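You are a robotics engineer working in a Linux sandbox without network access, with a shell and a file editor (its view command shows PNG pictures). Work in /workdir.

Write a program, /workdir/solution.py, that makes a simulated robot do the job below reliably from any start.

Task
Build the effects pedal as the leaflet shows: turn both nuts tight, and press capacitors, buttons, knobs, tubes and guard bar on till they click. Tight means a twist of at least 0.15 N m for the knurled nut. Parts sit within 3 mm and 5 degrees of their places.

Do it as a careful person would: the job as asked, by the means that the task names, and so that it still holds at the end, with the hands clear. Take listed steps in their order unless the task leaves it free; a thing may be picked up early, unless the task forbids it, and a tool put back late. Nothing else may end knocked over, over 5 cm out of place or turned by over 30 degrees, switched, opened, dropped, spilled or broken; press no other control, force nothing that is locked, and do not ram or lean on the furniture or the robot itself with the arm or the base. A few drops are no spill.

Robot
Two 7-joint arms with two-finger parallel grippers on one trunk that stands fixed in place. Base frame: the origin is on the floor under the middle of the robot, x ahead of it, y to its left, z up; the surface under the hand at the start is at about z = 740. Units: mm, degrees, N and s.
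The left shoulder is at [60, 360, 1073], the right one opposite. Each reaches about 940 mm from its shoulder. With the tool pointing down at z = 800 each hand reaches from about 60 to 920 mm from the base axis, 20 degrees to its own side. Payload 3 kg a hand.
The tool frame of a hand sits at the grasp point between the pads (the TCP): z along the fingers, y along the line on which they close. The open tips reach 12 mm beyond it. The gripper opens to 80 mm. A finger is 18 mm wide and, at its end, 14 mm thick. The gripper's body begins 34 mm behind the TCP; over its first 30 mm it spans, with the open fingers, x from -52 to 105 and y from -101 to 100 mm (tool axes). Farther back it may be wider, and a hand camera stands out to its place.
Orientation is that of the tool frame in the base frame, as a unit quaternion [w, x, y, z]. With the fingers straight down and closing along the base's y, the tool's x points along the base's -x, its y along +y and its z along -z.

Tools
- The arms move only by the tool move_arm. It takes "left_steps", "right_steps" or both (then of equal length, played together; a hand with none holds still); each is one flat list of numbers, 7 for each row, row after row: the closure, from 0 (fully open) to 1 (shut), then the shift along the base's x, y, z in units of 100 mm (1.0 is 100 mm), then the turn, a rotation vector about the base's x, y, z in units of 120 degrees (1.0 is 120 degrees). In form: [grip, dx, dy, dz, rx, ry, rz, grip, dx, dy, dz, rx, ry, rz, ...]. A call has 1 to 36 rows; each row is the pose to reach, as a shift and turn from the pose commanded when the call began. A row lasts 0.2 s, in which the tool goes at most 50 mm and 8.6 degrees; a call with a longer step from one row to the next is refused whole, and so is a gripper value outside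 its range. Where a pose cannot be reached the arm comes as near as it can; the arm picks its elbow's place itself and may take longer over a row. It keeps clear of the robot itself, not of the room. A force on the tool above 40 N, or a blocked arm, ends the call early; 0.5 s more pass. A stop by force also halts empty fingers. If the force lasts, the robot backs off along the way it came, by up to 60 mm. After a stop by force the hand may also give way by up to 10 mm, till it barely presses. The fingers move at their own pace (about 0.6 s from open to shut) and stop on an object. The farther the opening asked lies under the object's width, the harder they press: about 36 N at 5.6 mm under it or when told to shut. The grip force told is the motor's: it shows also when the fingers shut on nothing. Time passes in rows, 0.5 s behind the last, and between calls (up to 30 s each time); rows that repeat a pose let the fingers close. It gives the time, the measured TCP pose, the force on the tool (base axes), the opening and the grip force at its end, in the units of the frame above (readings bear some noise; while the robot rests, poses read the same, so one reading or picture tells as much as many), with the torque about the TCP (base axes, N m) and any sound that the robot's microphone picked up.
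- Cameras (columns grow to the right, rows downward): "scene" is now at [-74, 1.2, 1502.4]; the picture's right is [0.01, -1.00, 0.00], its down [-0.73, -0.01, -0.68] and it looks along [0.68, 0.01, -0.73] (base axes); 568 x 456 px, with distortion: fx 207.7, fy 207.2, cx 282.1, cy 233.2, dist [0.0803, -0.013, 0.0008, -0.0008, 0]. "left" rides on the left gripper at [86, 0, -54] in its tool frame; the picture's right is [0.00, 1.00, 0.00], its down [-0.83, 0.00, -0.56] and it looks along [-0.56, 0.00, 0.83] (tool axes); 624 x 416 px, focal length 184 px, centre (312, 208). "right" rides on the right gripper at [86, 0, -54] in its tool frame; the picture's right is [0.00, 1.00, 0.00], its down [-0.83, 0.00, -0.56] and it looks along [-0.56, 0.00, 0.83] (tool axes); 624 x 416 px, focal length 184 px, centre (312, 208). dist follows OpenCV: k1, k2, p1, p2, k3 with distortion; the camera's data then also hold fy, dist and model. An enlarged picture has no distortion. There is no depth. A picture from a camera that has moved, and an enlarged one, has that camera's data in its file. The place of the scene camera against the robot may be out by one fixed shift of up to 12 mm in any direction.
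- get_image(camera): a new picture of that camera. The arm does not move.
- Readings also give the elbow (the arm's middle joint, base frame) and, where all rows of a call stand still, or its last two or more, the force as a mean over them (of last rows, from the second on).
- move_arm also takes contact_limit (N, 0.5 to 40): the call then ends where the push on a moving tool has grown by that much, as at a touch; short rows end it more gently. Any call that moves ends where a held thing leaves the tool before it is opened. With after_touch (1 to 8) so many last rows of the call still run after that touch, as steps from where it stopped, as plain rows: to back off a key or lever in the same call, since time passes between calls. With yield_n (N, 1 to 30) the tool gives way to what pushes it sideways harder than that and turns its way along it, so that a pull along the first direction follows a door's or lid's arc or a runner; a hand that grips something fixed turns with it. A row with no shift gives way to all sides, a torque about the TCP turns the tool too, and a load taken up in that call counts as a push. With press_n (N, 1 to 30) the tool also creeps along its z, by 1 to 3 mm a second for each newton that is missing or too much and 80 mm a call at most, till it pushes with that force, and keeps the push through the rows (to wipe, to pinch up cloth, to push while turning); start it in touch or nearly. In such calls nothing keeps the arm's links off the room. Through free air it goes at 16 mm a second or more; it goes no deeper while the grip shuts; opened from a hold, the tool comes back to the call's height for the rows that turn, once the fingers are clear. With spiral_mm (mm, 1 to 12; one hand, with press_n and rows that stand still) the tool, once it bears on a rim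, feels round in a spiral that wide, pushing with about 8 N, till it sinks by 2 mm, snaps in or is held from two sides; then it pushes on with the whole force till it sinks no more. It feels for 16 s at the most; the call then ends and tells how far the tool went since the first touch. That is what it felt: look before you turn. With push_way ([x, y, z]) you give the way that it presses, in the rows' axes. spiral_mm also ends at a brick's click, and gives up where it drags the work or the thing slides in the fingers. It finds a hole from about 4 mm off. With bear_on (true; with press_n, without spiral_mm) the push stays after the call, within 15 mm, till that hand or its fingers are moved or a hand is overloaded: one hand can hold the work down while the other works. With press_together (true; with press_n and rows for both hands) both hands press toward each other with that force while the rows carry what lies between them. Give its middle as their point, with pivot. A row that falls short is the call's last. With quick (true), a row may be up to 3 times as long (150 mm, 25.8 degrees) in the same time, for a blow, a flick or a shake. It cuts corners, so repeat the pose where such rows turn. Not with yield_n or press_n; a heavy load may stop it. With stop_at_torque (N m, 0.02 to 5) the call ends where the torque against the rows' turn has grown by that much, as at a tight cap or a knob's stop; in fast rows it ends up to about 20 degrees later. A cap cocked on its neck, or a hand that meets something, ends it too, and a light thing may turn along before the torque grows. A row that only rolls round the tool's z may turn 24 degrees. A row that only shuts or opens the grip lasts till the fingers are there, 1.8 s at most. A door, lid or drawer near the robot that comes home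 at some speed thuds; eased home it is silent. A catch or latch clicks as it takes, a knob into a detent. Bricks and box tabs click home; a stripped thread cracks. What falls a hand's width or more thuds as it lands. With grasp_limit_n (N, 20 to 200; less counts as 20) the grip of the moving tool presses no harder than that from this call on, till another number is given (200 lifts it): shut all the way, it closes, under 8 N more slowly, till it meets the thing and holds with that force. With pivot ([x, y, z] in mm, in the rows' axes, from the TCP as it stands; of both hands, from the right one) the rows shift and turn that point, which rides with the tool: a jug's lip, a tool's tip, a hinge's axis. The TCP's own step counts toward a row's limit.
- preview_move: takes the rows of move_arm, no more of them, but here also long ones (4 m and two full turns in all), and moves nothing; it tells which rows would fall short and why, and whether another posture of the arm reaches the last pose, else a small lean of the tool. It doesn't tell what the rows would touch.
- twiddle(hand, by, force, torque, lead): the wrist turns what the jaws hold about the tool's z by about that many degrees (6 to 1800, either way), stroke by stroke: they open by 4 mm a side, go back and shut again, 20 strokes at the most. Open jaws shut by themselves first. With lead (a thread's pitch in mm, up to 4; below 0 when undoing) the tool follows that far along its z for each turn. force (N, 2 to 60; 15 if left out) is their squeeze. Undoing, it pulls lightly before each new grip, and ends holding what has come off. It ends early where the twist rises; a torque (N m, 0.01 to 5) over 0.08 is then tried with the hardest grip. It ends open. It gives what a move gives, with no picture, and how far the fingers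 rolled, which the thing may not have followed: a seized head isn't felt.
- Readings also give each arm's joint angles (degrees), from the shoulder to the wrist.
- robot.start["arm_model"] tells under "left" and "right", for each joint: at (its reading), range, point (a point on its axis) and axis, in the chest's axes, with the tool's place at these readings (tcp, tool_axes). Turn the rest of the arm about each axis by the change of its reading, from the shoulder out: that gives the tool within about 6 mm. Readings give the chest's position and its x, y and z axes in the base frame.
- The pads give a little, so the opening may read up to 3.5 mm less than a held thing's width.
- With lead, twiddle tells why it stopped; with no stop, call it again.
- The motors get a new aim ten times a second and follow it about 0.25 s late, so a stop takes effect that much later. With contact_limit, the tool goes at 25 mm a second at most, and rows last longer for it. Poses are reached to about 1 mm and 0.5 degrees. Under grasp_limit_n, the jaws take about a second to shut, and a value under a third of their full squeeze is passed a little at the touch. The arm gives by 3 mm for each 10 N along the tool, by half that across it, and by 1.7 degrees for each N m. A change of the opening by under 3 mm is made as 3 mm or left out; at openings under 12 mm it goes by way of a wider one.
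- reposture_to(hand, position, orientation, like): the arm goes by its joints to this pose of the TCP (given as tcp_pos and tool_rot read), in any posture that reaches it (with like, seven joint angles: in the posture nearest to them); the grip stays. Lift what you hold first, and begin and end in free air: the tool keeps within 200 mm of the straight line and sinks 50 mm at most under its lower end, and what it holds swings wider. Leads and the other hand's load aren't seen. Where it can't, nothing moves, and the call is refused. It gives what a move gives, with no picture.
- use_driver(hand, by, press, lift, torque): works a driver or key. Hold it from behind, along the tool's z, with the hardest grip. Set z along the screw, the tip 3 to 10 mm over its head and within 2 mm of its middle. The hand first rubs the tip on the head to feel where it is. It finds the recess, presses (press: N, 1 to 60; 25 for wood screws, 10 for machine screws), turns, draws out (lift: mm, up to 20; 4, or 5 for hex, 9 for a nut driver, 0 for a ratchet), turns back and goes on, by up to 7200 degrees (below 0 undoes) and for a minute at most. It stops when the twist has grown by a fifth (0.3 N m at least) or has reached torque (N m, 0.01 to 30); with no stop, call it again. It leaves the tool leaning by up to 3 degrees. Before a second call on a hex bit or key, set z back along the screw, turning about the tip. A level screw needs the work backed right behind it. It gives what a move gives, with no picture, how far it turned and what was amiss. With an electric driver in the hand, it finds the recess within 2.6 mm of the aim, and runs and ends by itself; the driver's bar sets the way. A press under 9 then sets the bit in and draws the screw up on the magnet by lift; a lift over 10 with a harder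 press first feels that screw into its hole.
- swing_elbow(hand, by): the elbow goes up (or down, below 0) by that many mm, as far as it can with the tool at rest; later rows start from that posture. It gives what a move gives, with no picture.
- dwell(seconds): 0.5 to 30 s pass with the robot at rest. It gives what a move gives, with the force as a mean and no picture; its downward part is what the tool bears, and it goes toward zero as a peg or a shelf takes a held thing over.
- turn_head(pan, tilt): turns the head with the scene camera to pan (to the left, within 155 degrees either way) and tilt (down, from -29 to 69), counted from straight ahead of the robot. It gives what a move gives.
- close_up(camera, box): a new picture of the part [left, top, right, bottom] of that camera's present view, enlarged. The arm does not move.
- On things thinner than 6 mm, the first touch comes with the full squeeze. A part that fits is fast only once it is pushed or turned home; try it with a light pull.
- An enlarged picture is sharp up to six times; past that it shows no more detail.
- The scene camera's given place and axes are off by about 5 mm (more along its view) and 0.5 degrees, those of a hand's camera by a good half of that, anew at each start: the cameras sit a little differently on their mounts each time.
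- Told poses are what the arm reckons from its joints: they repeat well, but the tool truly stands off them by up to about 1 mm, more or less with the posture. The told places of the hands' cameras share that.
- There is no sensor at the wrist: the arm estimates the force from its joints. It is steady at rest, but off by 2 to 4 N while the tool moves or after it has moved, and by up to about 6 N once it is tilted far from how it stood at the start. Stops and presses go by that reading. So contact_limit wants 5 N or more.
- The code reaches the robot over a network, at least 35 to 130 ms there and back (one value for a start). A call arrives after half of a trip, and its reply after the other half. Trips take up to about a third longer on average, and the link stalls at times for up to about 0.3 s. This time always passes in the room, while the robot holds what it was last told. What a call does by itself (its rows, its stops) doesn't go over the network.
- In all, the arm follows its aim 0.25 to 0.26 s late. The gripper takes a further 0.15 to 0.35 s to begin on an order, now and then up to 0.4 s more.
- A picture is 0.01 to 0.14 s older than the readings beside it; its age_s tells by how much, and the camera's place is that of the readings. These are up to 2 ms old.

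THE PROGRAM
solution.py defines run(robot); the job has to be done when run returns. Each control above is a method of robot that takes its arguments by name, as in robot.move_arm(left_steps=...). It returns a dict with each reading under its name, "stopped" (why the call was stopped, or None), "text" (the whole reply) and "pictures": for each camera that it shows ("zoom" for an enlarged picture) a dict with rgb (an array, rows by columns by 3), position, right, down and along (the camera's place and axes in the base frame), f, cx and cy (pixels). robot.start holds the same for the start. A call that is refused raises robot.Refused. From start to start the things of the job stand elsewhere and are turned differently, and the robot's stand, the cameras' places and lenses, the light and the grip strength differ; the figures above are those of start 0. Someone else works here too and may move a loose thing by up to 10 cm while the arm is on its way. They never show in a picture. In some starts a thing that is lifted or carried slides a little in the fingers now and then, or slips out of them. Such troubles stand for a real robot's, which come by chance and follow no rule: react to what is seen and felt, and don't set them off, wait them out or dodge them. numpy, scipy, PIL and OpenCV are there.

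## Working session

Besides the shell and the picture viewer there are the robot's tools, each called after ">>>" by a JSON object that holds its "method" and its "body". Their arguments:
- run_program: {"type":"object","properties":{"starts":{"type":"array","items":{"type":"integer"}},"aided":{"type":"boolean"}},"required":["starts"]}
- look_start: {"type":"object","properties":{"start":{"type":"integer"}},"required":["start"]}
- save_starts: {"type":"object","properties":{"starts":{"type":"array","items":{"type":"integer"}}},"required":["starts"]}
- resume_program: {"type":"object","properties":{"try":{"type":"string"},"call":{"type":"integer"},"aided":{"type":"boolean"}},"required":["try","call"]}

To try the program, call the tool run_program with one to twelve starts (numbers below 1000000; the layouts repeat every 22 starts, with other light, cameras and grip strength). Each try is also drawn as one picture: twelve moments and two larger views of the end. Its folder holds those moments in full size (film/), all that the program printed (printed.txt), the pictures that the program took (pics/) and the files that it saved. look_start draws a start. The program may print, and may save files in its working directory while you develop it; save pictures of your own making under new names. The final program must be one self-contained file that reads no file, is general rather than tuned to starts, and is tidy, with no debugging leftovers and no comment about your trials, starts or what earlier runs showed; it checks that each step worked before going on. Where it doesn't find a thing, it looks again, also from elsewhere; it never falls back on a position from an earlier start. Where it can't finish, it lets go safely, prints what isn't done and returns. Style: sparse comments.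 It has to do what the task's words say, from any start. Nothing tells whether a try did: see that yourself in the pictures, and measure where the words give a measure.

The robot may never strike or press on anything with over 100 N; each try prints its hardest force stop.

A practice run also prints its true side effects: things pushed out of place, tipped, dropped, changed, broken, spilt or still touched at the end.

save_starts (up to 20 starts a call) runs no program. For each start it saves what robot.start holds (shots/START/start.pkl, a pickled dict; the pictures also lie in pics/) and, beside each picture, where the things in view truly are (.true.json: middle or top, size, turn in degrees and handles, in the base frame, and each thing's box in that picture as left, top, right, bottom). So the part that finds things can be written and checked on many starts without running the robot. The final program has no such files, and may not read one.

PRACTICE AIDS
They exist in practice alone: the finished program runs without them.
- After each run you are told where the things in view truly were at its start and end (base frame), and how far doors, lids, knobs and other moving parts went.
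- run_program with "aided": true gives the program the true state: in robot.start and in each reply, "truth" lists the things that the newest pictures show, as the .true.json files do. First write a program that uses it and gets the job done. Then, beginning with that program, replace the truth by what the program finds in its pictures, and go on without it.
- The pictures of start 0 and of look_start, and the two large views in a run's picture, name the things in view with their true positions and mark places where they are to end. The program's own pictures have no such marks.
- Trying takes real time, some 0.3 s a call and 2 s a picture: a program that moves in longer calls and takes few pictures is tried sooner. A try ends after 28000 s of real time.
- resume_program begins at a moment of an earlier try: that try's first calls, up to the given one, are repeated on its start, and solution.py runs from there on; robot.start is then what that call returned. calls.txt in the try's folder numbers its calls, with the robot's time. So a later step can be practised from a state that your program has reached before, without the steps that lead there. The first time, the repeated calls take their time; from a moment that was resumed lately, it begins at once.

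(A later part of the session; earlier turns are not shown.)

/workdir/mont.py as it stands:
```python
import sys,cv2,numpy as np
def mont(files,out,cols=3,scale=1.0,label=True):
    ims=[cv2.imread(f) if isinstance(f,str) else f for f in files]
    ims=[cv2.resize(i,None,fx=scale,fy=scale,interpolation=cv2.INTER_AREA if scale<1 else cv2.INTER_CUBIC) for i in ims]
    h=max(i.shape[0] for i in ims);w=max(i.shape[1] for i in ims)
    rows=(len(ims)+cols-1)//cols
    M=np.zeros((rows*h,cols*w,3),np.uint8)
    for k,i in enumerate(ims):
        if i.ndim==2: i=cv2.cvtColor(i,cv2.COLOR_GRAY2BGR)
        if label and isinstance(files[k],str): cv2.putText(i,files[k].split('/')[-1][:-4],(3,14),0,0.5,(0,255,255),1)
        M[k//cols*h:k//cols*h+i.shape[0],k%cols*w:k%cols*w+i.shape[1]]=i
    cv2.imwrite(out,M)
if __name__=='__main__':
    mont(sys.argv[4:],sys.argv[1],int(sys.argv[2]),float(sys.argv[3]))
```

```bash
cd /workdir; cat src/40_sight.py
```

```text
# ---------------------------------------------------------------- finding things

TRAY = 9
CELL = 1.5


class Thing:
    def __init__(self, kind, pose, score=1.0):
        self.kind, self.pose, self.score = kind, pose, score
        self.fixed = kind.name in ("base", "stand", "leaflet", "holder")
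        self.inspected = self.carried = False
        self.setbacks = 0

    @property
    def pose(self):
        return self._pose

    @pose.setter
    def pose(self, pose):
        self._pose, self.points = pose, pose @ self.kind.points
        self.bounds = self.points.min(0), self.points.max(0)

    def distance(self, P):
        return self.kind.distance(self.pose.inv @ P)

    def overlaps(self, other):
        return (norm(self.pose.p - other.pose.p) < self.kind.size + other.kind.size and
                min(other.distance(np.vstack([self.points, self.pose.p])).min(), self.distance(other.points).min()) < -3)


class Bench:
    """The mat on its tray, the table around it, and what is known to be on them."""

    def __init__(self, middle):
        self.level, self.middle, self.things, self.mistakes = middle[2], middle, [], []
        self.mat, self.half = Pose(middle), vec(400, 500)
        xs, ys = np.arange(-250, 235, CELL), np.arange(-460, 460, CELL)
        self.cells = middle + grid(xs, ys, [0]).reshape(len(xs), len(ys), 3)
        self.bare = np.zeros(self.cells.shape[:2], bool)

    def of(self, kind):
        return [thing for thing in self.things if thing.kind is kind]

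    def inside(self, P):
        """How far within the tray's border."""
        return (self.half - abs((self.mat.inv @ P)[..., :2])).min(-1)

    def floor(self, P, overhang=0):
        return self.level - TRAY * (self.inside(P) < -overhang)

    def support(self, p):
        """The height of the surface under a point."""
        heights = [self.floor(p, 4)]
        for thing in self.things:
            deck, q = thing.kind.deck, thing.pose.inv @ p
            if deck and q[2] > deck.hi[2] and (abs(q[:2]) < deck.hi[:2]).all():
                heights.append((thing.pose @ vec(*q[:2], deck.hi[2]))[2])
        return max(heights)

    def over_floor(self, P):
        above = P[:, 2] - self.level
        return np.minimum(above + TRAY, np.maximum(above, -self.inside(P)))

    def clearance(self, P, ignore=(), limit=20):
        """The distance of each point from the nearest thing, up to the limit."""
        gap, lo, hi = np.full(len(P), float(limit)), P.min(0) - limit, P.max(0) + limit
        for thing in self.things:
            low, high = thing.bounds
            if thing not in ignore and (low < hi).all() and (high > lo).all():
                near = ((P > low - limit) & (P < high + limit)).all(1)
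                if near.any():
                    gap[near] = np.minimum(gap[near], thing.distance(P[near]))
        return gap

    def screened(self, P, eye, own):
        """The share of the points that large things hide from the eye."""
        near = [t for t in self.things if t.kind.big and t not in own and norm(t.pose.p - P[0]) < 300]
        return float(hidden(P, eye, [Placed(solid, t.pose) for t in near for solid in t.kind.opaque], 0).mean())

    def rectangle(self, mask):
        """The pose and half sizes of the smallest rectangle around the cells."""
        centre, size, degrees = cv2.minAreaRect((self.cells[mask] - self.middle)[:, :2].astype(np.float32))
        return Pose(self.middle + vec(*centre, 0), turn(Z, degrees)), vec(*size) / 2


class View:
    """Pictures from one camera position, laid out on the bench's cells at a height."""

    def __init__(self, pictures, bench, height=10):
        self.pictures, self.bench, self.eye = pictures, bench, pictures[0].camera.p
        self.P = P = bench.cells + height * Z
        self.tints, self.source = np.zeros(P.shape, np.float32), np.full(P.shape[:2], -1)
        best = np.zeros(P.shape[:2])
        for k, picture in enumerate(pictures):
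            uv = picture.project(P)
            merit = np.minimum(np.minimum(uv, vec(picture.width, picture.height) - uv).min(-1), 60) * picture.f
            take = merit > best
            take[take] = picture.shows(P[take])
            self.tints[take], self.source[take], best[take] = picture.tint(P[take]), k, merit[take]
        self.free = (self.source >= 0).astype(np.uint8)

    def slid(self, P, z):
        """The points, moved along their lines of sight to a level."""
        return self.eye + (P - self.eye) * (z - self.eye[2]) / np.minimum(P[..., 2:] - self.eye[2], -40)

    def blank(self, thing):
        for solid in thing.kind.solids:
            cells = (self.slid(thing.pose @ solid.points, self.P[0, 0, 2]) - self.P[0, 0]) / CELL
            hull = cv2.convexHull(np.round(cells[:, 1::-1]).astype(np.int32))
            cv2.fillConvexPoly(self.free, hull, 0)
            cv2.polylines(self.free, [hull], True, 0, 3)

    def peaks(self, cue, radius, count):
        """The cells around which a patch of the cue stands out most."""
        cue = (cue * self.free).astype(np.float32)
        narrow, wide = (cv2.GaussianBlur(cue, (0, 0), k * radius / CELL) for k in (0.7, 1.6))
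        response, found = (narrow - 0.8 * wide) * (self.source >= 0), []
        while len(found) < count and response.max() > 0.035:
            found.append(np.unravel_index(response.argmax(), response.shape))
            cv2.circle(response, (int(found[-1][1]), int(found[-1][0])), int(1.8 * radius / CELL), 0, -1)
        return found

    def sightings(self, kind, count, cue=None):
        cue = kind.cue(self.tints) if cue is None else cue
        found = []
        for cell in self.peaks(cue, kind.patch, count):
            height = 30 if kind is COVER else 20 if kind is TRANSFORMER else 10
            point = self.slid(self.P[cell], self.bench.floor(self.P[cell]) + height)
            around = point + 0.6 * kind.size * grid((-1, 0, 1), (-1, 0, 1), [0])
            shown = [p for p in self.pictures if p.shows(around).any()] if kind.big else []
            radius = 30 if kind.patch > 30 else 16 if kind is TUBE else 10
            found.append(locate(kind, point, shown or [self.pictures[self.source[cell]]], self.bench, radius))
        return found


def agreement(kind, pose, pictures):
    """How much more the part's place than its surroundings has the part's colour."""
    inside, outside = [], []
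    for picture in pictures:
        spots = pose @ kind.spots
        halo = pose.p + (kind.size + 5) * rim(1, 0, ANY)[:, 0] @ swing(Z, picture.camera.p - pose.p).T
        spots, halo = spots[picture.shows(spots)], halo[picture.shows(halo)]
        for P, rates in ((spots, inside), (halo, outside)):
            tints = picture.tint(P)
            if len(halo) > 4:
                tints[:, 2] = picture.light(P) - np.median(picture.light(halo))
            rates += list(kind.cue(tints))
    return np.mean(inside or [0]) - (0 if kind.big else np.mean(outside or [0]))


def rated(kind, fit, pictures):
    colour = 0.3 + 0.7 * ramp(agreement(kind, fit.pose, pictures), 0.05, 0.7 if kind is STAND else 0.5)
    return Thing(kind, fit.pose, float(colour * ramp(fit.seen, 0.15, 0.55) * fit.quality / (0.8 if kind is TUBE else 1)))


def locate(kind, point, pictures, bench, radius):
    """The thing that best explains the pictures, lying at rest within the radius of the point."""
    step = 5 if kind.patch > 30 else 2
    ground = bench.floor(point) if kind.big else bench.support(point)
    poses = [Pose((*point[:2], ground + height), R) for R, height in kind.rests]
    if kind is STAND:
        poses = [pose.shifted(58 * s * pose.R[:, 1]) for pose in poses for s in SIDES]
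    poses = sweep(kind, poses, pictures, level_shifts(radius, step), step)
    upright = [pose for pose in poses[3:] if kind.round and pose.axis[2] > 0.9]
    spread = (6, 6, 4, 5, 5, 5) if kind is BOARD else (6, 6, 1, 1, 1, 5) if kind.big else (4, 4, 1.5, 8, 8, 8)
    reaches = (6, 4, 3, 2, 1.2) if step > 2 else (2.5, 1.5, 1)
    return max((rated(kind, Fit(kind, pose, pictures, spread, reaches), pictures) for pose in poses[:3] + upright),
               key=lambda thing: thing.score)


def flipped(pose):
    return pose @ Pose(R=turn(X, 180))


def resting(kind, R):
    """The nearest attitude in which the part lies flat, and the height of its origin then."""
    ups = [(s * rest[2], height) for rest, height in kind.rests for s in SIDES]
    if kind.round:
        ups = [(np.sign(R[2, 2]) * Z, kind.half), (unit(R[2] * vec(1, 1, 0)), kind.radius)]
    up, height = max(ups, key=lambda rest: R[2] @ rest[0])
    return swing(R @ up, Z) @ R, height


def at_rest(kind, pose, bench):
    R, height = resting(kind, pose.R)
    return Pose((*pose.p[:2], bench.support(pose.p) + height), R)


def refine(thing, pictures, bench, radius=8):
    """The thing as close pictures show it: flat on the bench, unless a tilt explains them clearly better."""
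    kind = thing.kind

    def fitted(pose, spread, reaches=(2.5, 1.5, 0.9, 0.6)):
        pose = Fit(kind, pose, pictures, spread, reaches).pose
        if kind is TUBE and sum(tube_marks(pose, picture) for picture in pictures) < 0:
            pose = flipped(pose)
        return rated(kind, Fit(kind, pose, pictures, spread, (0.8, 0.6)), pictures)

    def best(things):
        return max(things, key=lambda t: t.score)

    free, resting = (5, 5, 5, 15, 15, 15), (4, 4, 0.4, 1, 1, 8)
    starts = sweep(kind, [thing.pose], pictures, level_shifts(radius, 2), 2)
    if not kind.big:
        starts.append(locate(kind, thing.pose.p, pictures, bench, radius).pose)
    loose = best([fitted(pose, free) for pose in starts])
    if kind is BOARD:
        return loose
    flat = best([fitted(at_rest(kind, pose, bench), resting) for pose in starts + [loose.pose]])
    others = [t for t in bench.things if t.kind is not kind or norm(t.pose.p - thing.pose.p) > 5]
    propped = abs(bench.inside(flat.pose.p)) < kind.size or any(t.distance(flat.points).min() < 1 for t in others)
    if not kind.big and (propped or flat.score < 0.6):
        tilts = [loose.pose.nudged(np.r_[0, 0, 0, 22 * heading(a)]) for a in range(0, 360, 60)]
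        loose = best([loose] + [fitted(pose, free, (3, 2, 1.3, 0.9)) for pose in tilts])
    tilted = norm(loose.pose.gap(at_rest(kind, loose.pose, bench))[3:]) > 6
    return loose if loose.score > flat.score + (0.04 if propped and tilted else 0.2) else flat


def tube_marks(pose, picture):
    """Above zero if the pose has the tube's shiny cap at its top, and the striped pins at its foot."""
    out = unit((pose.inv @ picture.camera.p) * vec(1, 1, 0))

    def band(r, z):
        P = pose @ vec(*[r * turn(Z, a) @ out + (z + dz) * Z for a in range(-45, 46, 3) for dz in (-0.7, 0, 0.7)])
        return picture.light(P).reshape(-1, 3).mean(1) if picture.shows(P).mean() > 0.7 else np.zeros(31)

    foot, top = band(6.4, -21), band(6.4, 21)
    stripes = [abs(light[4:] - light[:-4]).mean() for light in (band(6, -16.6), band(6, 16.6))]
    return (top.mean() - foot.mean()) * (top.any() and foot.any()) + stripes[0] - stripes[1]


def top_marks(thing, picture):
    """Above zero if the end that the picture shows says that the part's z points to its top."""
    kind, pose = thing.kind, thing.pose
    end = np.sign((picture.camera.p - pose.p) @ pose.axis)
    middle, ring = (pose @ np.concatenate([rim(r, end * kind.half, ANY)[:, 0] for r in radii])
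                    for radii in ((0.8, 1.6, 2.4), (kind.radius - 3.5, kind.radius - 2)))
    facing = end * unit(picture.camera.p - middle[0]) @ pose.axis
    if picture.shows(middle).mean() < 0.9:
        return 0.0
    if kind is CAPACITOR:
        foot = kind.cue(picture.tint(middle)).mean()
    else:
        foot = ramp(np.median(picture.light(ring)) - np.percentile(picture.light(middle), 30), 0.06, 0.26)
    return float(end * ramp(facing, 0.15, 0.45) * (1 - 2 * foot))


def aligned(kind, pose, reference):
    """Of the poses that look like this one, the nearest to the reference."""
    if kind.round:
        sign = 1 if kind is TUBE else np.sign(pose.axis @ reference.axis)
        return Pose(pose.p, swing(reference.axis, sign * pose.axis) @ reference.R)
    axes = [X, Y, Z] if kind is TRANSFORMER else [Z] if kind in (STAND, BAR) else []
    return min([pose] + [pose @ Pose(R=turn(axis, 180)) for axis in axes], key=lambda p: norm(p.gap(reference)[3:]))


def mat_tint(picture, P):
    """The mat is the bluest large area on the table."""
    tints = picture.tint(P[picture.shows(P)]) + picture.mount.cast
    blue = tints[:, 1] - tints[:, 0]
    return np.median(tints[blue > np.percentile(blue, 80) - 0.12], 0) * vec(1, 1, 0)


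def patches(mask, least):
    """The connected patches of a mask that cover at least so many square mm."""
    n, labels, stats, _ = cv2.connectedComponentsWithStats(mask.astype(np.uint8))
    return [labels == k for k in range(1, n) if stats[k, cv2.CC_STAT_AREA] * CELL ** 2 >= least]


def find_mat(bench, views):
    plain = np.any([(like(view.tints, 0, 0, 0.11) > 0.4) & (view.free > 0) for view in views], 0)
    pieces = patches(cv2.morphologyEx(plain.astype(np.uint8), cv2.MORPH_OPEN, np.ones((5, 5))), 8000)
    if pieces:
        bench.mat, half = bench.rectangle(np.any(pieces, 0))
        bench.half, bench.bare = half + 3.5, np.any(pieces, 0)
    return bool(pieces)


def find_leaflet(bench, pictures):
    poses = [Pose(bench.middle + vec(220, 0, -TRAY), R) for R, _ in LEAFLET.rests]
    pose = sweep(LEAFLET, poses, pictures, grid(np.arange(-72, 73, 8), np.arange(-200, 201, 10), [0]), 8)[0]
    fit = Fit(LEAFLET, pose, pictures, (20, 20, 0.5, 0.1, 0.1, 5), (14, 10, 7, 5))
    return Thing(LEAFLET, fit.pose if fit.quality > 0.4 else Pose(bench.middle + vec(180, 0, -TRAY)), fit.quality)


def find_holders(bench, views):
    """The wooden rails and rings on the mat, as blocks to keep clear of."""
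    wood = np.any([(wooden(view.tints) > 0.4) & (view.free > 0) for view in views], 0) & (bench.inside(bench.cells) > 14)
    holders = []
    for patch in patches(cv2.morphologyEx(wood.astype(np.uint8), cv2.MORPH_OPEN, np.ones((2, 2))), 90):
        pose, (a, b) = bench.rectangle(patch)
        solid = Post(max(a, b), (0, 12)) if min(a, b) > 0.8 * max(a, b) else Box((-a, a), (-b, b), (0, 9))
        holders.append(Thing(Kind("holder", [solid], None, None, [], 0, np.hypot(a, b) + 6, []), pose))
    return holders


def take_stock(bench, views, wanted):
    """Adds the things that the views show to the bench, up to the wanted number of each kind."""
    def admit(found):
        for thing in sorted(found, key=lambda t: -t.score):
            mistaken = any(kind is thing.kind and norm(p - thing.pose.p) < 8 for kind, p in bench.mistakes)
            if (thing.score > 0.4 and len(bench.of(thing.kind)) < wanted[thing.kind] and not mistaken
                    and not any(thing.overlaps(t) for t in bench.things if t.kind.cue)):
                for new in [thing] + [Thing(BAR, thing.pose.shifted(3 * Z))] * (thing.kind is STAND):
                    bench.things.append(new)
                    for view in views:
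                        view.blank(new)

    def seek(kind):
        lacking = wanted[kind] - len(bench.of(kind))
        count = 0 if not lacking else 2 if kind.patch > 30 else lacking + 3
        return [thing for view in views for thing in view.sightings(
            kind, count, wooden(view.tints) * (bench.inside(view.P) > 14) if kind is STAND else None)]

    for view in views:
        for thing in bench.things:
            view.blank(thing)
    for kind in wanted:
        if kind.size > 25 and not kind.round:
            admit(seek(kind))
    admit([thing for kind in wanted if kind.round and kind not in (NUT, CREAM_KNOB) for thing in seek(kind)])
    admit([thing for kind in wanted if kind in (NUT, CREAM_KNOB) for thing in seek(kind)])
```

```bash
cd /workdir; cat src/10_geometry.py src/20_edges.py; cat dev/lib.py
```

```text
from collections import Counter
from copy import copy
from functools import cache, cached_property

import cv2
import numpy as np
from scipy.spatial.transform import Rotation

X, Y, Z = np.eye(3)


def vec(*v):
    return np.array(v, float)


def norm(v):
    return float(np.linalg.norm(v))


def unit(v):
    return v / (np.linalg.norm(v, axis=-1, keepdims=True) + 1e-12)


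def grid(*axes):
    return np.stack(np.meshgrid(*axes, indexing="ij"), -1).reshape(-1, len(axes)).astype(float)


def ramp(v, lo, hi):
    return np.clip((v - lo) / (hi - lo), 0, 1)


def spin(rotvec):
    return cv2.Rodrigues(np.radians(np.asarray(rotvec, float)))[0]


def turn(axis, degrees):
    return spin(unit(axis) * degrees)


def rotvec(R):
    return Rotation.from_matrix(R).as_rotvec(degrees=True)


def angle(a, b):
    return float(np.degrees(np.arccos(np.clip(unit(a) @ unit(b), -1, 1))))


def swing(a, b):
    """The smallest rotation that takes direction a to direction b."""
    axis = np.cross(a, b)
    if norm(axis) < 1e-9:
        axis = np.cross(a, X if abs(a[0]) < 0.9 * norm(a) else Y)
    return turn(axis, angle(a, b))


def heading(degrees):
    return vec(np.cos(np.radians(degrees)), np.sin(np.radians(degrees)), 0)


def bearing(v):
    return float(np.degrees(np.arctan2(v[1], v[0])))


def wrap(degrees, period=360):
    return (degrees + period / 2) % period - period / 2


class Pose:
    def __init__(self, p=(0, 0, 0), R=None):
        self.p = np.array(p, float)
        self.R = np.eye(3) if R is None else np.array(R, float)

    def __matmul__(self, other):
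        if isinstance(other, Pose):
            return Pose(self.p + self.R @ other.p, self.R @ other.R)
        return np.asarray(other, float) @ self.R.T + self.p

    @property
    def inv(self):
        return Pose(-self.R.T @ self.p, self.R.T)

    @property
    def axis(self):
        return self.R[:, 2]

    def shifted(self, d):
        return Pose(self.p + d, self.R)

    def nudged(self, d):
        return Pose(self.p + d[:3], spin(d[3:6]) @ self.R)

    def toward(self, other, share):
        return self.nudged(share * self.gap(other))

    def gap(self, other):
        return np.r_[other.p - self.p, rotvec(other.R @ self.R.T)]


class Box:
    def __init__(self, x, y, z):
        self.lo, self.hi = np.sort(np.array([x, y, z], float)).T

    @cached_property
    def points(self):
        P = grid(*(np.linspace(a, b, int((b - a) / 12) + 2) for a, b in zip(self.lo, self.hi)))
        return P[self.distance(P) > -0.01]

    def span(self, eye, rays, inset):
        rays = np.where(abs(rays) < 1e-9, 1e-9, rays)
        a, b = (self.lo + inset - eye) / rays, (self.hi - inset - eye) / rays
        return np.minimum(a, b).max(-1), np.maximum(a, b).min(-1)

    def distance(self, P):
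        d = np.maximum(self.lo - P, P - self.hi)
        return np.linalg.norm(np.maximum(d, 0), axis=-1) + np.minimum(d.max(-1), 0)


class Post:
    """An upright cylinder."""

    def __init__(self, r, z, at=(0, 0)):
        self.r, self.z, self.at = r, z, np.array(at, float)

    @cached_property
    def points(self):
        levels = np.linspace(*self.z, int((self.z[1] - self.z[0]) / 12) + 2)
        return vec(*[vec(*self.at, z) + self.r * heading(a) for z in levels for a in range(0, 360, 45)])

    def span(self, eye, rays, inset):
        e, d = eye[:2] - self.at, rays[..., :2]
        a, b = (d * d).sum(-1) + 1e-12, d @ e
        disc = b * b - a * (e @ e - (self.r - inset) ** 2)
        root = np.sqrt(np.maximum(disc, 0))
        dz = np.where(abs(rays[..., 2]) < 1e-9, 1e-9, rays[..., 2])
        lo, hi = (self.z[0] + inset - eye[2]) / dz, (self.z[1] - inset - eye[2]) / dz
        near = np.maximum((-b - root) / a, np.minimum(lo, hi))
        far = np.minimum((-b + root) / a, np.maximum(lo, hi))
        return near, np.where(disc > 0, far, -np.inf)

    def distance(self, P):
        radial = np.linalg.norm(P[..., :2] - self.at, axis=-1) - self.r
        axial = np.maximum(self.z[0] - P[..., 2], P[..., 2] - self.z[1])
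        outside = np.hypot(np.maximum(radial, 0), np.maximum(axial, 0))
        return outside + np.minimum(np.maximum(radial, axial), 0)


class Placed:
    def __init__(self, solid, pose):
        self.solid, self.pose = solid, pose

    @property
    def points(self):
        return self.pose @ self.solid.points

    def span(self, eye, rays, inset):
        return self.solid.span(self.pose.inv @ eye, rays @ self.pose.R, inset)

    def distance(self, P):
        return self.solid.distance(self.pose.inv @ P)


def hidden(P, eye, solids, inset):
    out = np.zeros(P.shape[:-1], bool)
    for solid in solids:
        near, far = solid.span(eye, P - eye, inset)
        out |= (near < far) & (near < 1) & (far > 0)
    return out


# ---------------------------------------------------------------- pictures and edge models

# How the colour inside an edge differs from that outside it; ANY takes every contrast.
ANY, LIGHT, DARK = vec(0, 0, 0), unit(vec(1, 1, 1)), unit(vec(-1, -1, -1))
RED, GREEN, BLUE = unit(vec(2, -1, -1)), unit(vec(-1, 1.6, -0.6)), unit(vec(-1, 0, 1))
YELLOW, TEAL = unit(vec(1, 1, -2)), unit(vec(-2, 1, 1))


class Picture:
    def __init__(self, data, mount, tool, blinds):
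        self.rgb = np.asarray(data["rgb"], np.float32)
        self.height, self.width = self.rgb.shape[:2]
        self.f, self.centre = float(data["f"]), vec(data["cx"], data["cy"]) - 0.5
        self.mount, self.tool, self.blinds = mount, tool, blinds
        self.soft = cv2.GaussianBlur(self.rgb, (0, 0), 0.8)

    @property
    def camera(self):
        return self.tool @ self.mount.pose

    def project(self, P):
        v = self.camera.inv @ P
        return self.centre + self.f * v[..., :2] / np.maximum(v[..., 2:], 1.0)

    def shows(self, P, border=3):
        uv, eye = self.project(P), self.camera.p
        ok = (uv > border).all(-1) & (uv < vec(self.width, self.height) - 1 - border).all(-1)
        for pose, solids in self.blinds:
            ok &= ~hidden(pose.inv @ P, pose.inv @ eye, solids, -0.7)
        return ok

    def sample(self, uv, image=None):
        image = self.soft if image is None else image
        flat = np.asarray(uv, np.float32).reshape(-1, 2)
        grid = np.concatenate([flat, np.zeros((-len(flat) % 256 + 256, 2), np.float32)]).reshape(-1, 256, 2)
        out = cv2.remap(image, grid, None, cv2.INTER_LINEAR, borderMode=cv2.BORDER_REPLICATE)
        return out.reshape(-1, *image.shape[2:])[:len(flat)].reshape(uv.shape[:-1] + image.shape[2:])

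    def colour(self, P):
        return self.sample(self.project(P))

    def light(self, P):
        return np.log(self.colour(P).mean(-1) + 4)

    @cached_property
    def tints(self):
        """Red and blue against green, and brightness against the surroundings, as logarithms."""
        logs = np.log(self.soft + 4)
        grey = cv2.resize(self.soft.mean(2), None, fx=0.25, fy=0.25, interpolation=cv2.INTER_AREA)
        around = cv2.resize(cv2.medianBlur(grey.astype(np.uint8), 31), (self.width, self.height))
        return np.dstack([logs[..., 0] - logs[..., 1], logs[..., 2] - logs[..., 1],
                          np.log((self.soft.mean(2) + 4) / (around + np.float32(4)))])

    def tint(self, P):
        return self.sample(self.project(P), self.tints) - self.mount.cast

    def scale(self, p):
        """Pixels for each mm at p."""
        return self.f / max((self.camera.inv @ p)[2], 20.0)


class Mount:
    """Where a camera sits on its hand, and the tint in which it shows the mat."""

    def __init__(self, pose):
        self.pose, self.cast = pose, np.zeros(3)


def edge(P, along, outward, tone):
    return np.stack(np.broadcast_arrays(P, along, outward, tone), 1)


def moved(edges, pose):
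    return np.concatenate([(pose @ edges[:, 0])[:, None], edges[:, 1:3] @ pose.R.T, edges[:, 3:]], 1)


def line(a, b, outward, tone, step=2.5):
    a, b = np.asarray(a, float), np.asarray(b, float)
    n = max(2, int(norm(b - a) / step))
    return edge(a + np.outer((np.arange(n) + 0.5) / n, b - a), unit(b - a), outward, tone)


def rim(r, z, tone, at=(0, 0), n=24):
    t = (np.arange(n) + 0.5) * 2 * np.pi / n
    out = np.stack([np.cos(t), np.sin(t), 0 * t], 1)
    return edge(vec(*at, z) + r * out, np.cross(Z, out), out, tone)


def arc(r, z, eye, outward, tone):
    """The part of a rim that faces the eye."""
    e = rim(r, z, tone, n=32)
    e = e[e[:, 2] @ unit(eye * vec(1, 1, 0)) > 0.25]
    e[:, 2] = outward
    return e


def frame(x, y, z, tone, step=2.5, skip=1.0):
    sides = [line((v, y[0] + skip, z), (v, y[1] - skip, z), s * X, tone, step) for v, s in zip(x, (-1, 1))]
    sides += [line((x[0] + skip, v, z), (x[1] - skip, v, z), s * Y, tone, step) for v, s in zip(y, (-1, 1))]
    return np.concatenate(sides)


def limbs(post, eye, tone, step=1.5):
    """The two straight edges of a cylinder's silhouette."""
    d = eye[:2] - post.at
    if norm(d) < 1.2 * post.r:
        return np.zeros((0, 4, 3))
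    half = np.degrees(np.arccos(post.r / norm(d)))
    sides = [heading(bearing(d) + s * half) for s in (-1, 1)]
    return np.concatenate([line(vec(*post.at, post.z[0]) + post.r * n, vec(*post.at, post.z[1]) + post.r * n,
                                n, tone, step) for n in sides])


def post_outline(post, eye, tone, n=32):
    parts = [limbs(post, eye, tone)]
    for z, sign in zip(post.z, (-1, 1)):
        e = rim(post.r, z, tone, post.at, n)
        e = e[(((eye - e[:, 0]) * e[:, 2]).sum(1) > 0) != (sign * (eye[2] - z) > 0)]
        e[:, 2] += sign * Z
        parts.append(e)
    return np.concatenate(parts)


def box_outline(box, eye, tone, step=2.5, inner=None):
    parts, ends = [], (box.lo, box.hi)
    for k in range(3):
        i, j = (k + 1) % 3, (k + 2) % 3
        for si in (0, 1):
            for sj in (0, 1):
                a, b, out = box.lo.copy(), box.hi.copy(), np.zeros(3)
                a[i] = b[i] = ends[si][i]
                a[j] = b[j] = ends[sj][j]
                a[k], b[k], out[i], out[j] = a[k] + 1, b[k] - 1, 2 * si - 1, 2 * sj - 1
                facing = int(out[i] * (eye[i] - a[i]) > 0) + int(out[j] * (eye[j] - a[j]) > 0)
                if facing == 1 or (facing == 2 and inner is not None):
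                    parts.append(line(a, b, out, tone if facing == 1 else inner, step))
    return np.concatenate(parts)


class Model:
    """A part: solids that take up room, and the edges that it shows to an eye."""

    def __init__(self, solids, edges, glass=False):
        self.solids, self.edges = solids, edges
        self.opaque = [] if glass else solids


class Trace:
    """The visible edges of a model at a pose in one picture."""

    def __init__(self, picture, model, pose):
        eye = pose.inv @ picture.camera.p
        e = np.concatenate(model.edges(eye))
        e = e[~hidden(e[:, 0], eye, model.opaque, 0.35)]
        self.expected = len(e)
        e = e[picture.shows(pose @ e[:, 0])]
        self.picture, self.P, self.tone = picture, e[:, 0], e[:, 3]
        self.uv = picture.project(pose @ self.P)
        self.along = unit(picture.project(pose @ (self.P + 0.1 * e[:, 1])) - self.uv)
        normal = self.along[:, ::-1] * vec(1, -1)
        outward = picture.project(pose @ (self.P + 0.1 * e[:, 2])) - self.uv
        self.normal = normal * np.where((normal * outward).sum(1) < 0, -1, 1)[:, None]

    def contrast(self, reach):
        """The wanted contrast, and the plain one, at each pixel along each edge's normal."""
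        s = np.arange(-reach - 3, reach + 4)
        uv = self.uv[:, None] + s[:, None] * self.normal[:, None]
        v = sum(self.picture.sample(uv + k * self.along[:, None]) for k in (-1.5, 0, 1.5)) / 3
        step = v[:, 2:-4] - v[:, 4:-2]
        ratio = step / ((v[:, :-6] + v[:, 6:]) / 2 + 14)
        free = ~self.tone.any(1)
        wanted = np.where(free[:, None], np.linalg.norm(ratio, axis=2), (ratio * self.tone[:, None]).sum(2))
        return wanted, np.linalg.norm(step, axis=2)

    def match(self, reach, least=0.04):
        wanted, plain = self.contrast(reach + 2)
        s, rows = np.arange(-reach - 2, reach + 3), np.arange(len(wanted))
        merit = np.sqrt(np.maximum(wanted, 0)) * np.exp(-0.35 * (s / reach) ** 2)
        peak = (wanted[:, 2:-2] >= wanted[:, 1:-3]) & (wanted[:, 2:-2] >= wanted[:, 3:-1])
        k = 2 + np.argmax(merit[:, 2:-2] * peak, 1)
        self.weight = np.clip(wanted[rows, k] / least - 1, 0, 1) * peak[rows, k - 2]
        k = k + np.argmax([plain[rows, k + d] for d in (-1, 0, 1)], 0) - 1
        a, b, c = (plain[rows, k + d] for d in (-1, 0, 1))
        offset = s[k] + np.clip(0.5 * (a - c) / np.minimum(a - 2 * b + c, -1e-6), -0.7, 0.7)
        self.found = self.uv + offset[:, None] * self.normal
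        return self

    def misses(self, pose):
        return ((self.picture.project(pose @ self.P) - self.found) * self.normal).sum(1)


def solve(misses, weight, spread, start, width):
    """Robust least squares; spread is how far each unknown may stray from zero."""
    x = np.array(start, float)
    r = misses(x)
    J = np.stack([(misses(x + 0.01 * d) - r) / 0.01 for d in np.eye(len(x))], 1)
    step, prior = np.zeros(len(x)), 1 / np.asarray(spread, float) ** 2
    for k in range(8):
        w = weight / (1 + ((r + J @ step) / (width * max(1, 3 - k / 2))) ** 2) ** 2 / 4
        step = -np.linalg.solve(J.T @ (J * w[:, None]) + np.diag(prior), J.T @ (w * r) + prior * x)
    return x + step


class Fit:
    """A model's pose, drawn onto the edges in some pictures. Quality is the share of edges found."""

    def __init__(self, model, pose, pictures, spread, reaches=(3, 1.5, 0.8, 0.5), held=False):
        def placed(x, picture):
            return picture.tool @ pose.nudged(x) if held else pose.nudged(x)

        def misses(x):
            return np.concatenate([t.misses(placed(x, t.picture)) for t in traces])

        x, self.quality, self.seen = np.zeros(6), 0.0, 0.0
        for reach in reaches:
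            traces = [Trace(p, model, placed(x, p)) for p in pictures]
            expected = max(t.expected for t in traces)
            traces = [t for t in traces if len(t.P) > 3]
            if not traces:
                break
            pixels = [max(2, round(reach * t.picture.scale(placed(x, t.picture).p))) for t in traces]
            weight = np.concatenate([t.match(n).weight for t, n in zip(traces, pixels)])
            x = solve(misses, weight, spread, x, max(1.0, np.mean(pixels) / 3))
            slack = np.concatenate([[max(1.5, 0.3 * n / reach)] * len(t.P) for t, n in zip(traces, pixels)])
            self.quality = float(np.mean(weight / (1 + (misses(x) / slack) ** 4)))
            self.seen = len(weight) / expected
        self.pose = pose.nudged(x)


def level_shifts(radius, step):
    steps = step * np.arange(-int(radius / step), int(radius / step) + 1)
    shifts = grid(steps, steps, [0])
    return shifts[np.linalg.norm(shifts, axis=1) <= radius + 0.1]


def sweep(model, poses, pictures, shifts, step):
    """The poses, each under the shift at which its edges show most clearly; the clearest first."""
    found = []
    for pose in poses:
        total, count, least = np.zeros(len(shifts)), 0, 1
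        for picture in pictures:
            trace = Trace(picture, model, pose)
            stride = 1 + trace.expected // 120
            keep = slice(None, None, stride)
            P, tone = pose @ trace.P[keep], trace.tone[keep]
            count, least = count + len(P), max(least, 0.6 * trace.expected / stride)
            if len(P):
                uv = picture.project(P + shifts[:, None])
                across = max(1.2, 0.7 * step * picture.scale(pose.p)) * trace.normal[keep]
                inside, outside = picture.sample(uv - across), picture.sample(uv + across)
                ratio = (inside - outside) / ((inside + outside) / 2 + 14)
                wanted = np.where(tone.any(1), (ratio * tone).sum(2), 0.7 * np.linalg.norm(ratio, axis=2))
                total += np.tanh(np.maximum(wanted, -0.03) / 0.25).sum(1)
        found.append((total.max() / max(count, least), pose.shifted(shifts[total.argmax()])))
    return [pose for _, pose in sorted(found, key=lambda f: -f[0])]
import sys,glob,pickle,os,importlib,types
sys.path.insert(0,'/workdir'); sys.path.insert(0,'/workdir/dev')
from mont import mont
for _f in sorted(glob.glob('/workdir/src/*.py')): exec(compile(open(_f).read(),_f,'exec'))
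np.set_printoptions(precision=2,suppress=True,linewidth=170)
def bgr(pic,g=0.7): return np.ascontiguousarray((255*(pic.rgb[...,::-1]/255.)**g).astype(np.uint8))
def overlay(pic,model,pose,im=None,col=None,up=1):
    im=bgr(pic) if im is None else im
    t=Trace(pic,model,pose)
    if len(t.P)==0: return im
    t.match(2); m=t.misses(pose)
    for uv,w,e in zip(t.uv,t.weight,m):
        cv2.circle(im,(int(round(uv[0]*4)),int(round(uv[1]*4))),4,col or ((0,255,0) if w>0.5 and abs(e)<1.5 else (255,0,255)),-1,cv2.LINE_AA,2)
    return im
def crop(im,uv,w,h,z=1):
    M=np.array([[z,0,w/2-z*uv[0]],[0,z,h/2-z*uv[1]]],float); return cv2.warpAffine(im,M,(w,h),flags=cv2.INTER_LINEAR)
def orthop(pic,O,ex,ey,ru,rv,res=0.2,grid=10):
    u=np.arange(ru[0],ru[1],res); v=np.arange(rv[1],rv[0],-res)
    P=np.array(O,float)+u[None,:,None]*np.array(ex,float)+v[:,None,None]*np.array(ey,float)
    im=cv2.remap(bgr(pic),pic.project(P).astype(np.float32),None,cv2.INTER_CUBIC)
    o=im.copy()
    for g in range(int(np.ceil(ru[0]/grid))*grid,int(ru[1])+1,grid):
        x=int(round((g-ru[0])/res)); cv2.line(o,(x,0),(x,im.shape[0]),(0,255,0),1); cv2.putText(im,str(g),(x+2,10),0,0.35,(0,255,255))
    for g in range(int(np.ceil(rv[0]/grid))*grid,int(rv[1])+1,grid):
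        y=int(round((rv[1]-g)/res)); cv2.line(o,(0,y),(im.shape[1],y),(0,255,0),1); cv2.putText(im,str(g),(1,y-2),0,0.35,(0,255,255))
    return cv2.addWeighted(im,0.75,o,0.25,0)
def fitdims(dims,items,mounts,reaches=(4,2.5,1.5,1,0.6,0.5),fixed=()):
    """items: list of (pose,[pics]); fits dims, poses, mounts"""
    keys=[k for k in dims if k not in fixed]; dims=dict(dims); poses=[i[1] for i in items]
    nm=len(mounts); d0=dict(dims); base=[m.error for m in mounts]
    x=np.zeros(len(keys)+6*len(items)+6*nm)
    def un(x):
        d=dict(d0); d.update({k:d0[k]+v for k,v in zip(keys,x)}); o=len(keys)
        return d,[p.nudged(x[o+6*i:o+6*i+6]) for i,p in enumerate(poses)],[b.nudged(x[o+6*len(items)+6*i:][:6]) for i,b in enumerate(base)]
    for reach in reaches:
        d,ps,ms=un(x)
        for m,e in zip(mounts,ms): m.error=e
        tr=[]
        for i,(make,_,pics,_) in enumerate(items):
            for p in pics:
                mod=make(d); t=Trace(p,mod,ps[i])
                if len(t.P)<4: continue
                t.match(max(2,round(reach*p.scale(ps[i].p))))
                eye=ps[i].inv@p.camera.p; E=np.concatenate(mod.edges(eye))[:,0]
                from scipy.spatial import cKDTree
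                idx=cKDTree(E).query(t.P)[1]; D=[]
                for k in keys:
                    for h in (1e-3,-1e-3):
                        dd=dict(d); dd[k]+=h; E2=np.concatenate(make(dd).edges(eye))[:,0]
                        if E2.shape==E.shape: D.append((E2-E)[idx]/h); break
                    else: D.append(0*t.P)
                tr.append((i,t,t.P.copy(),np.array(D).reshape(len(keys),len(t.P),3)))
        x0=x.copy()
        def mis(x):
            _,ps,ms=un(x); out=[]
            for i,t,P,D in tr:
                t.P=P+np.tensordot((x-x0)[:len(keys)],D,1)
                e=ms[mounts.index(t.picture.mount)] if t.picture.mount in mounts else t.picture.mount.error
                out.append(t.misses(ps[i],t.picture.told@e))
            return np.concatenate(out)
        w=np.concatenate([t.weight for _,t,_,_ in tr])
        x=solve(mis,w,[max(1,reaches[0]/2)]*len(keys)+[v for i in items for v in i[3]]+[3,3,3,.3,.3,.3]*nm,x,max(1,reach*1.2))
        r=mis(x); print('reach',reach,'q',np.mean(w/(1+(r/1.5)**4)).round(2),end='; ')
    d,ps,ms=un(x)
    for m,e in zip(mounts,ms): m.error=e
    print(); print({k:round(float(v),2) for k,v in d.items()})
    for p,i in zip(ps,items):
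        if i[3][0]>.01: print('pose',p.p,rotvec(p.R))
    for m in mounts: print('mount',m.error.p,rotvec(m.error.R))
    return d,ps
import json
class FakeArm:
    def __init__(s,n): s.name=n
KINDS={k.name:k for k in (BASE,BOARD,COVER,STAND,BAR,LEAFLET,TRANSFORMER,NUT,TUBE,CAPACITOR,BUTTON,CREAM_KNOB,YELLOW_KNOB,TEAL_KNOB)}
def load(run,mounts=None,use_saved=True):
    if not run.startswith('/'): run='/workdir/runs/'+run.replace('/','_start')
    idx=pickle.load(open(run+'/index.pkl','rb')); files=sorted(glob.glob(run+'/pics/*_zoom.png'),key=lambda f:int(os.path.basename(f).split('_')[0]))
    class L:
        def __len__(s): return min(len(idx),len(files))
        def __getitem__(s,i):
            e=idx[i]; d=json.load(open(files[i][:-4]+'.json')); d['rgb']=cv2.imread(files[i])[...,::-1]; tool=Pose(*e['tool'])
            if 'cam' in e: m=Mount(Pose(*e['cam'])); m.cast=e['cast']
            else: m=Mount(tool.inv@Pose(d['position'],Rotation.from_matrix(np.array([d['right'],d['down'],d['along']]).T).as_matrix())@Pose(*e['mount']))
            p=Picture(d,m,tool,[(Pose(*a),hand_solids(w)) for a,w in e['arms']]); p.tag=e['tag']; p.hand=e['hand']; p.truth=e['truth']; p.id=i; p.e=e
            k=0 if e['hand']=='left' else 1; p.width_mm=e['arms'][k][1]
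            p.load=e.get('loads',[0,0])[k]; p.load=p.load and (KINDS[p.load[0]],Pose(*p.load[1:]))
            return p
        def tagged(s,t,hand=None): return [s[i] for i in range(len(s)) if idx[i]['tag'].startswith(t) and hand in(None,idx[i]['hand'])]
    l=L(); l.idx=idx; return l
def bench_of(pic):
    e=pic.e; base=[t for t in e['things'] if t[0]=='base'][0]; b=Bench(vec(*base[1][:2],e['level'])); b.mat=Pose(b.middle+vec(-20,0,0)); b.half=vec(169,348.5); b.bare=b.inside(b.cells)>4
    for n,p,R,f in e['things']: t=Thing(KINDS[n],Pose(p,R)); t.fixed=f; b.things.append(t)
    return b
DATA=[0,1,2,3,8,9,10,13,17,18]
def true_things(s):
    import truth; return truth.things(s%22)
def true_base(s): return np.array([t['centre'] for t in true_things(s) if 'base' in t['name']][0])-[0,0,34]
```

```bash
cd /workdir; for s in 0 5 9; do echo "=== $s"; grep -n -E "nut above|twid|TROUBLE|DONE|^pedal|GAVE" runs/012_start$s/log.txt | awk '/nut above|twid/{f=1} f' | head -40 | cut -c1-330; done
```

```text
=== 0
270:  .232 twid r [619.4, -112.3, 816.6] F [0.5, -0.6, -0.7] w 34.8 j [35, 33, -12, 113, 12, 34, 76] {'by': 720, 'lead': 1, 'torque': 0.3} fingers rolled: 720.0 strokes: 5
271:nut above [-0.5 -0.4  5. ] 34.8
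275:  .236 twid r [618.8, -113.0, 813.5] F [0.8, -0.9, -1.7] w 34.8 j [36, 33, -12, 113, 12, 33, 76] {'by': 720, 'lead': 1, 'torque': 0.3} fingers rolled: 720.0 strokes: 5
276:nut above [-1.1 -1.1  1.9] 34.8
278:  .238 twid r [619.5, -113.4, 811.7] F [0.7, -0.6, -1.0] w 34.8 j [35, 33, -11, 114, 13, 32, 76] {'by': 720, 'lead': 1, 'torque': 0.3} fingers rolled: 720.0 strokes: 5
279:nut above [-0.4 -1.5  0.1] 34.8
281:  .240 twid r [619.6, -113.5, 814.6] F [-0.8, -0.8, -0.6] w 34.2 j [27, 32, -4, 114, 5, 31, 41] {'by': 720, 'lead': 1, 'torque': 0.3} fingers rolled: 318.0 strokes: 4 stopped: the twist at the wrist rose to the torque asked for
282:nut above [-0.3 -1.6  3. ] 34.2
285:pedal [64] 0.78 0.97 [-1.  -0.5  0.2  0.  -0.  -0.3] z 0.58
287:DONE nut TRUE d [-0.1 -0.1 -0.7] tilt 0 yaw 45.0 t 573.0
304:pedal [67] 0.84 0.38 [-0.5 -1.  -0.3  0.1  0.   0.1] z 0.33
308:pedal [67, 70] 0.75 1.25 [ 0.2  0.4  0.  -0.   0.  -0.2] z 0.36
317:  .268 twid r [614.9, -10.6, 816.0] F [0.6, -1.0, -0.5] w 35.7 j [41, 38, -10, 102, 11, 38, 86] {'by': 720, 'lead': 1, 'torque': 0.3} fingers rolled: 720.0 strokes: 5
318:nut above [-5.4 -0.9  3.7] 35.7
320:  .270 twid r [618.4, -8.4, 812.7] F [0.8, -0.3, -0.9] w 34.8 j [40, 39, -9, 101, 10, 38, 88] {'by': 720, 'lead': 1, 'torque': 0.3} fingers rolled: 720.0 strokes: 5
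321:nut above [-1.9  1.3  0.4] 34.8
323:  .272 twid r [618.3, -8.7, 815.0] F [0.7, -1.6, -2.1] w 34.5 j [40, 39, -8, 102, 10, 38, 88] {'by': 720, 'lead': 1, 'torque': 0.3} fingers rolled: 720.0 strokes: 5
324:nut above [-2.   1.   2.7] 34.5
326:  .274 twid r [620.6, -5.4, 814.1] F [0.6, -1.1, 0.4] w 0.0 j [27, 39, 5, 101, -3, 38, 26] {'by': 720, 'lead': 1, 'torque': 0.3} fingers rolled: 162.0 strokes: 2 stopped: the grip shut on nothing
327:nut above [0.3 4.3 1.8] 0.0
329:TROUBLE the nut slipped out of the right hand
332:pedal [72] 0.74 1.0 [11.6  0.8 -0.4 -0.   0.  -9.6] z -0.0
346:TROUBLE the nut is not where it was seen
348:pedal [90] 0.77 1.0 [-0.3 -0.1 -0.1  0.  -0.  -0.2] z -0.12
370:TROUBLE the nut is not where it was seen
372:pedal [124] 0.74 1.0 [ 0.4  0.2  0.2 -0.   0.   0.2] z 0.04
386:TROUBLE the nut is not where it was seen
388:pedal [142] 0.77 1.0 [-0.1  0.  -0.3  0.  -0.  -0.2] z -0.28
411:TROUBLE the nut is not where it was seen
413:pedal [176] 0.76 1.0 [-0.6 -0.6  0.1 -0.   0.   0. ] z -0.2
425:TROUBLE the nut is not where it was seen
427:pedal [194] 0.75 1.0 [ 0.8  0.1  0.4 -0.   0.   0.1] z 0.16
452:TROUBLE the nut is not where it was seen
454:pedal [229] 0.76 1.0 [-0.4  0.5 -0.1  0.  -0.   0.1] z 0.06
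477:TROUBLE the nut is not where it was seen
479:pedal [263] 0.76 1.0 [ 0.5 -0.1  0.1  0.   0.  -0.2] z 0.12
503:TROUBLE the nut is not where it was seen
505:pedal [297] 0.77 1.0 [-0.4  0.1 -0.4  0.  -0.  -0.1] z -0.3
527:TROUBLE the nut is not where it was seen
529:pedal [331] 0.73 1.0 [-0.2  0.   0.3  0.   0.   0.2] z 0.05
=== 5
236:  .203 twid l [664.9, 41.7, 817.5] F [-0.3, 0.8, -0.2] w 34.7 j [8, 46, 22, 92, -21, 48, -94] {'by': 720, 'lead': 1, 'torque': 0.3} fingers rolled: 720.0 strokes: 6
237:nut above [-1.7 -0.4  4.8] 34.7
241:  .207 twid l [664.0, 40.9, 815.1] F [-1.1, -1.0, -2.0] w 34.7 j [7, 47, 24, 91, -22, 49, -93] {'by': 720, 'lead': 1, 'torque': 0.3} fingers rolled: 720.0 strokes: 6
242:nut above [-2.6 -1.2  2.4] 34.7
246:  .211 twid l [663.6, 41.4, 814.5] F [0.7, -0.3, -1.4] w 34.7 j [7, 47, 24, 91, -22, 49, -94] {'by': 720, 'lead': 1, 'torque': 0.3} fingers rolled: 720.0 strokes: 6
247:nut above [-3.  -0.7  1.8] 34.7
249:  .213 twid l [664.1, 42.3, 823.3] F [0.8, -0.6, -0.6] w 7.4 j [10, 45, 20, 92, -17, 48, -71] {'by': 720, 'lead': 1, 'torque': 0.3} fingers rolled: 190.0 strokes: 3 stopped: the grip shut on nothing
250:nut above [-2.5  0.2 10.6] 7.4
252:TROUBLE the nut slipped out of the left hand
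255:pedal [61] 0.78 1.0 [ 2.3  1.2 -0.5  0.   0.   4.4] z -0.36
291:pedal [96] 0.74 0.41 [-0.  -1.3  0.6 -0.  -0.  -0.5] z 0.23
295:pedal [96, 99] 0.72 1.22 [ 0.2 -0.1  0.2 -0.   0.   0.1] z 0.42
308:pedal [102] 0.74 0.41 [-3.  -0.8 -0.2  0.  -0.   1.9] z 0.19
312:pedal [102, 105] 0.71 1.22 [ 0.2 -0.1  0.3 -0.   0.   0.2] z 0.46
323:pedal [107] 0.75 0.41 [-1.2  0.4 -0.3  0.   0.   0.2] z 0.2
327:pedal [107, 110] 0.72 1.21 [ 0.3 -0.4  0.1 -0.1  0.   0.2] z 0.28
338:TROUBLE the nut does not go into its place
349:TROUBLE the nut is not where it was seen
351:pedal [114] 0.73 1.0 [-0.3  0.3 -0.4  0.   0.   0.6] z -0.13
388:pedal [149] 0.73 0.48 [ 0.  -0.1  0.3  0.  -0.  -0.5] z 0.19
392:pedal [149, 152] 0.72 1.31 [ 0.1 -0.1  0.2 -0.  -0.   0. ] z 0.42
406:pedal [155] 0.74 0.48 [-1.2  0.2 -0.2  0.   0.   0.7] z 0.18
410:pedal [155, 158] 0.73 1.3 [ 0.1  0.   0.  -0.  -0.   0.1] z 0.21
422:pedal [160] 0.74 0.46 [-1.5 -0.8  0.   0.   0.   1.2] z 0.24
426:pedal [160, 163] 0.73 1.28 [ 0.1 -0.1  0.1 -0.  -0.   0.2] z 0.33
439:TROUBLE the nut does not go into its place
450:TROUBLE the nut is not where it was seen
452:pedal [168] 0.72 1.0 [-1.6  0.5 -0.6 -0.   0.  -0.7] z -0.28
489:pedal [203] 0.73 0.48 [-0.3  0.1  0.4  0.  -0.  -0.2] z 0.1
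493:pedal [203, 206] 0.71 1.3 [ 0.2 -0.2  0.2 -0.   0.   0.2] z 0.29
505:pedal [208] 0.77 0.49 [-2.4 -0.6 -0.1  0.  -0.   1.3] z 0.19
509:pedal [208, 211] 0.72 1.32 [ 0.4 -0.2  0.1 -0.   0.   0.3] z 0.29
521:pedal [213] 0.72 0.55 [-1.8 -1.4 -0.2  0.  -0.   1.5] z 0.12
525:pedal [213, 216] 0.71 1.43 [ 0.1 -0.1  0.2 -0.  -0.   0. ] z 0.31
536:TROUBLE the nut does not go into its place
548:TROUBLE the nut is not where it was seen
550:pedal [220] 0.76 1.0 [-3.4  2.7 -0.6  0.1  0.1 -1.4] z -0.32
586:pedal [255] 0.68 0.92 [-0.  -1.1  0.1 -0.1 -0.  -0.4] z -0.22
590:pedal [255, 258] 0.69 1.58 [0.  0.1 0.  0.  0.  0.1] z -0.19
597:  .624 twid r [664.9, -69.9, 816.2] F [0.2, 0.0, 0.1] w 34.7 j [39, 41, -14, 98, 14, 41, 96] {'by': 720, 'lead': 1, 'torque': 0.3} fingers rolled: 720.0 strokes: 5
=== 9
255:  .222 twid r [417.0, 40.4, 817.5] F [0.3, -0.1, 0.0] w 34.7 j [53, 23, -4, 130, 5, 26, 61] {'by': 720, 'lead': 1, 'torque': 0.3} fingers rolled: 720.0 strokes: 5
256:nut above [-3.8 -1.2  4.7] 34.7
260:  .226 twid r [420.6, 42.8, 812.7] F [0.3, 0.5, -1.7] w 34.7 j [54, 24, -5, 129, 6, 25, 62] {'by': 720, 'lead': 1, 'torque': 0.3} fingers rolled: 720.0 strokes: 5
261:nut above [-0.2  1.2 -0.1] 34.7
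263:  .228 twid r [419.8, 42.5, 814.3] F [-1.3, 1.5, -0.6] w 34.7 j [55, 24, -6, 129, 6, 25, 62] {'by': 720, 'lead': 1, 'torque': 0.3} fingers rolled: 720.0 strokes: 5
264:nut above [-1.   0.9  1.5] 34.7
268:  .232 twid r [420.4, 42.5, 816.6] F [0.5, 0.3, -0.1] w 34.7 j [39, 24, 7, 129, -6, 26, -12] {'by': 720, 'lead': 1, 'torque': 0.3} fingers rolled: 338.0 strokes: 4 stopped: the twist at the wrist rose to the torque asked for
269:nut above [-0.4  0.9  3.8] 34.7
272:pedal [62] 0.71 0.98 [-1.5  0.2 -0.7  0.1  0.  -0.7] z -0.31
274:DONE nut TRUE d [ 0.3  0.7 -0.3] tilt 0 yaw 44.0 t 562.5
291:pedal [65] 0.67 0.65 [ 1.  -0.3  0.4  0.  -0.  -0.1] z 0.11
295:pedal [65, 68] 0.64 1.63 [-0.   0.2 -0.1 -0.  -0.1  0.1] z 0.03
302:  .258 twid r [415.9, -62.6, 816.8] F [0.6, 0.2, -0.3] w 35.7 j [51, 16, -10, 143, 10, 21, 35] {'by': 720, 'lead': 1, 'torque': 0.3} fingers rolled: 720.0 strokes: 5
303:nut above [-1.5 -0.9  5. ] 35.7
305:  .260 twid r [415.4, -63.4, 812.5] F [1.0, 1.6, -1.4] w 34.7 j [50, 16, -9, 143, 10, 21, 35] {'by': 720, 'lead': 1, 'torque': 0.3} fingers rolled: 720.0 strokes: 6
306:nut above [-2.  -1.7  0.7] 34.7
310:  .264 twid r [414.8, -64.4, 815.4] F [1.0, 0.5, -0.8] w 34.3 j [52, 16, -11, 143, 11, 22, 35] {'by': 720, 'lead': 1, 'torque': 0.3} fingers rolled: 720.0 strokes: 6
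311:nut above [-2.6 -2.7  3.6] 34.3
315:  .268 twid r [416.5, -58.8, 811.8] F [-0.1, 1.0, -0.2] w 0.0 j [50, 17, -8, 142, 10, 22, 35] {'by': 720, 'lead': 1, 'torque': 0.3} fingers rolled: 41.0 strokes: 1 stopped: the grip shut on nothing
316:nut above [-0.9  2.9 -0. ] 0.0
318:TROUBLE the nut slipped out of the right hand
321:pedal [69] 0.74 1.0 [-15.6  -2.2  -0.3  -0.    0.1  -7.9] z -0.24
330:TROUBLE the nut is not where it was seen
332:pedal [79] 0.73 1.0 [-0.1  0.3  0.   0.   0.  -0. ] z -0.21
341:TROUBLE the nut is not where it was seen
343:pedal [89] 0.74 1.0 [ 0.3 -0.1  0.  -0.  -0.   0. ] z -0.16
353:TROUBLE the nut is not where it was seen
355:pedal [99] 0.74 1.0 [-0.2 -0.2 -0.1 -0.   0.  -0.1] z -0.27
363:TROUBLE the nut is not where it was seen
365:pedal [109] 0.73 1.0 [ 0.1  0.3  0.1  0.  -0.   0.1] z -0.2
373:TROUBLE the nut is not where it was seen
375:pedal [119] 0.72 1.0 [-0.1  0.2 -0.   0.  -0.  -0.1] z -0.21
383:TROUBLE the nut is not where it was seen
385:pedal [129] 0.74 1.0 [-0.2 -0.1  0.1 -0.   0.   0.1] z -0.12
393:TROUBLE the nut is not where it was seen
395:pedal [139] 0.73 1.0 [ 0.5  0.4 -0.1  0.  -0.  -0. ] z -0.19
405:TROUBLE the nut is not where it was seen
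407:pedal [149] 0.73 1.0 [-0.2 -0.6 -0.1 -0.  -0.  -0.1] z -0.27
415:TROUBLE the nut is not where it was seen
417:pedal [159] 0.73 1.0 [0.1 0.5 0.1 0.  0.  0.1] z -0.16
```

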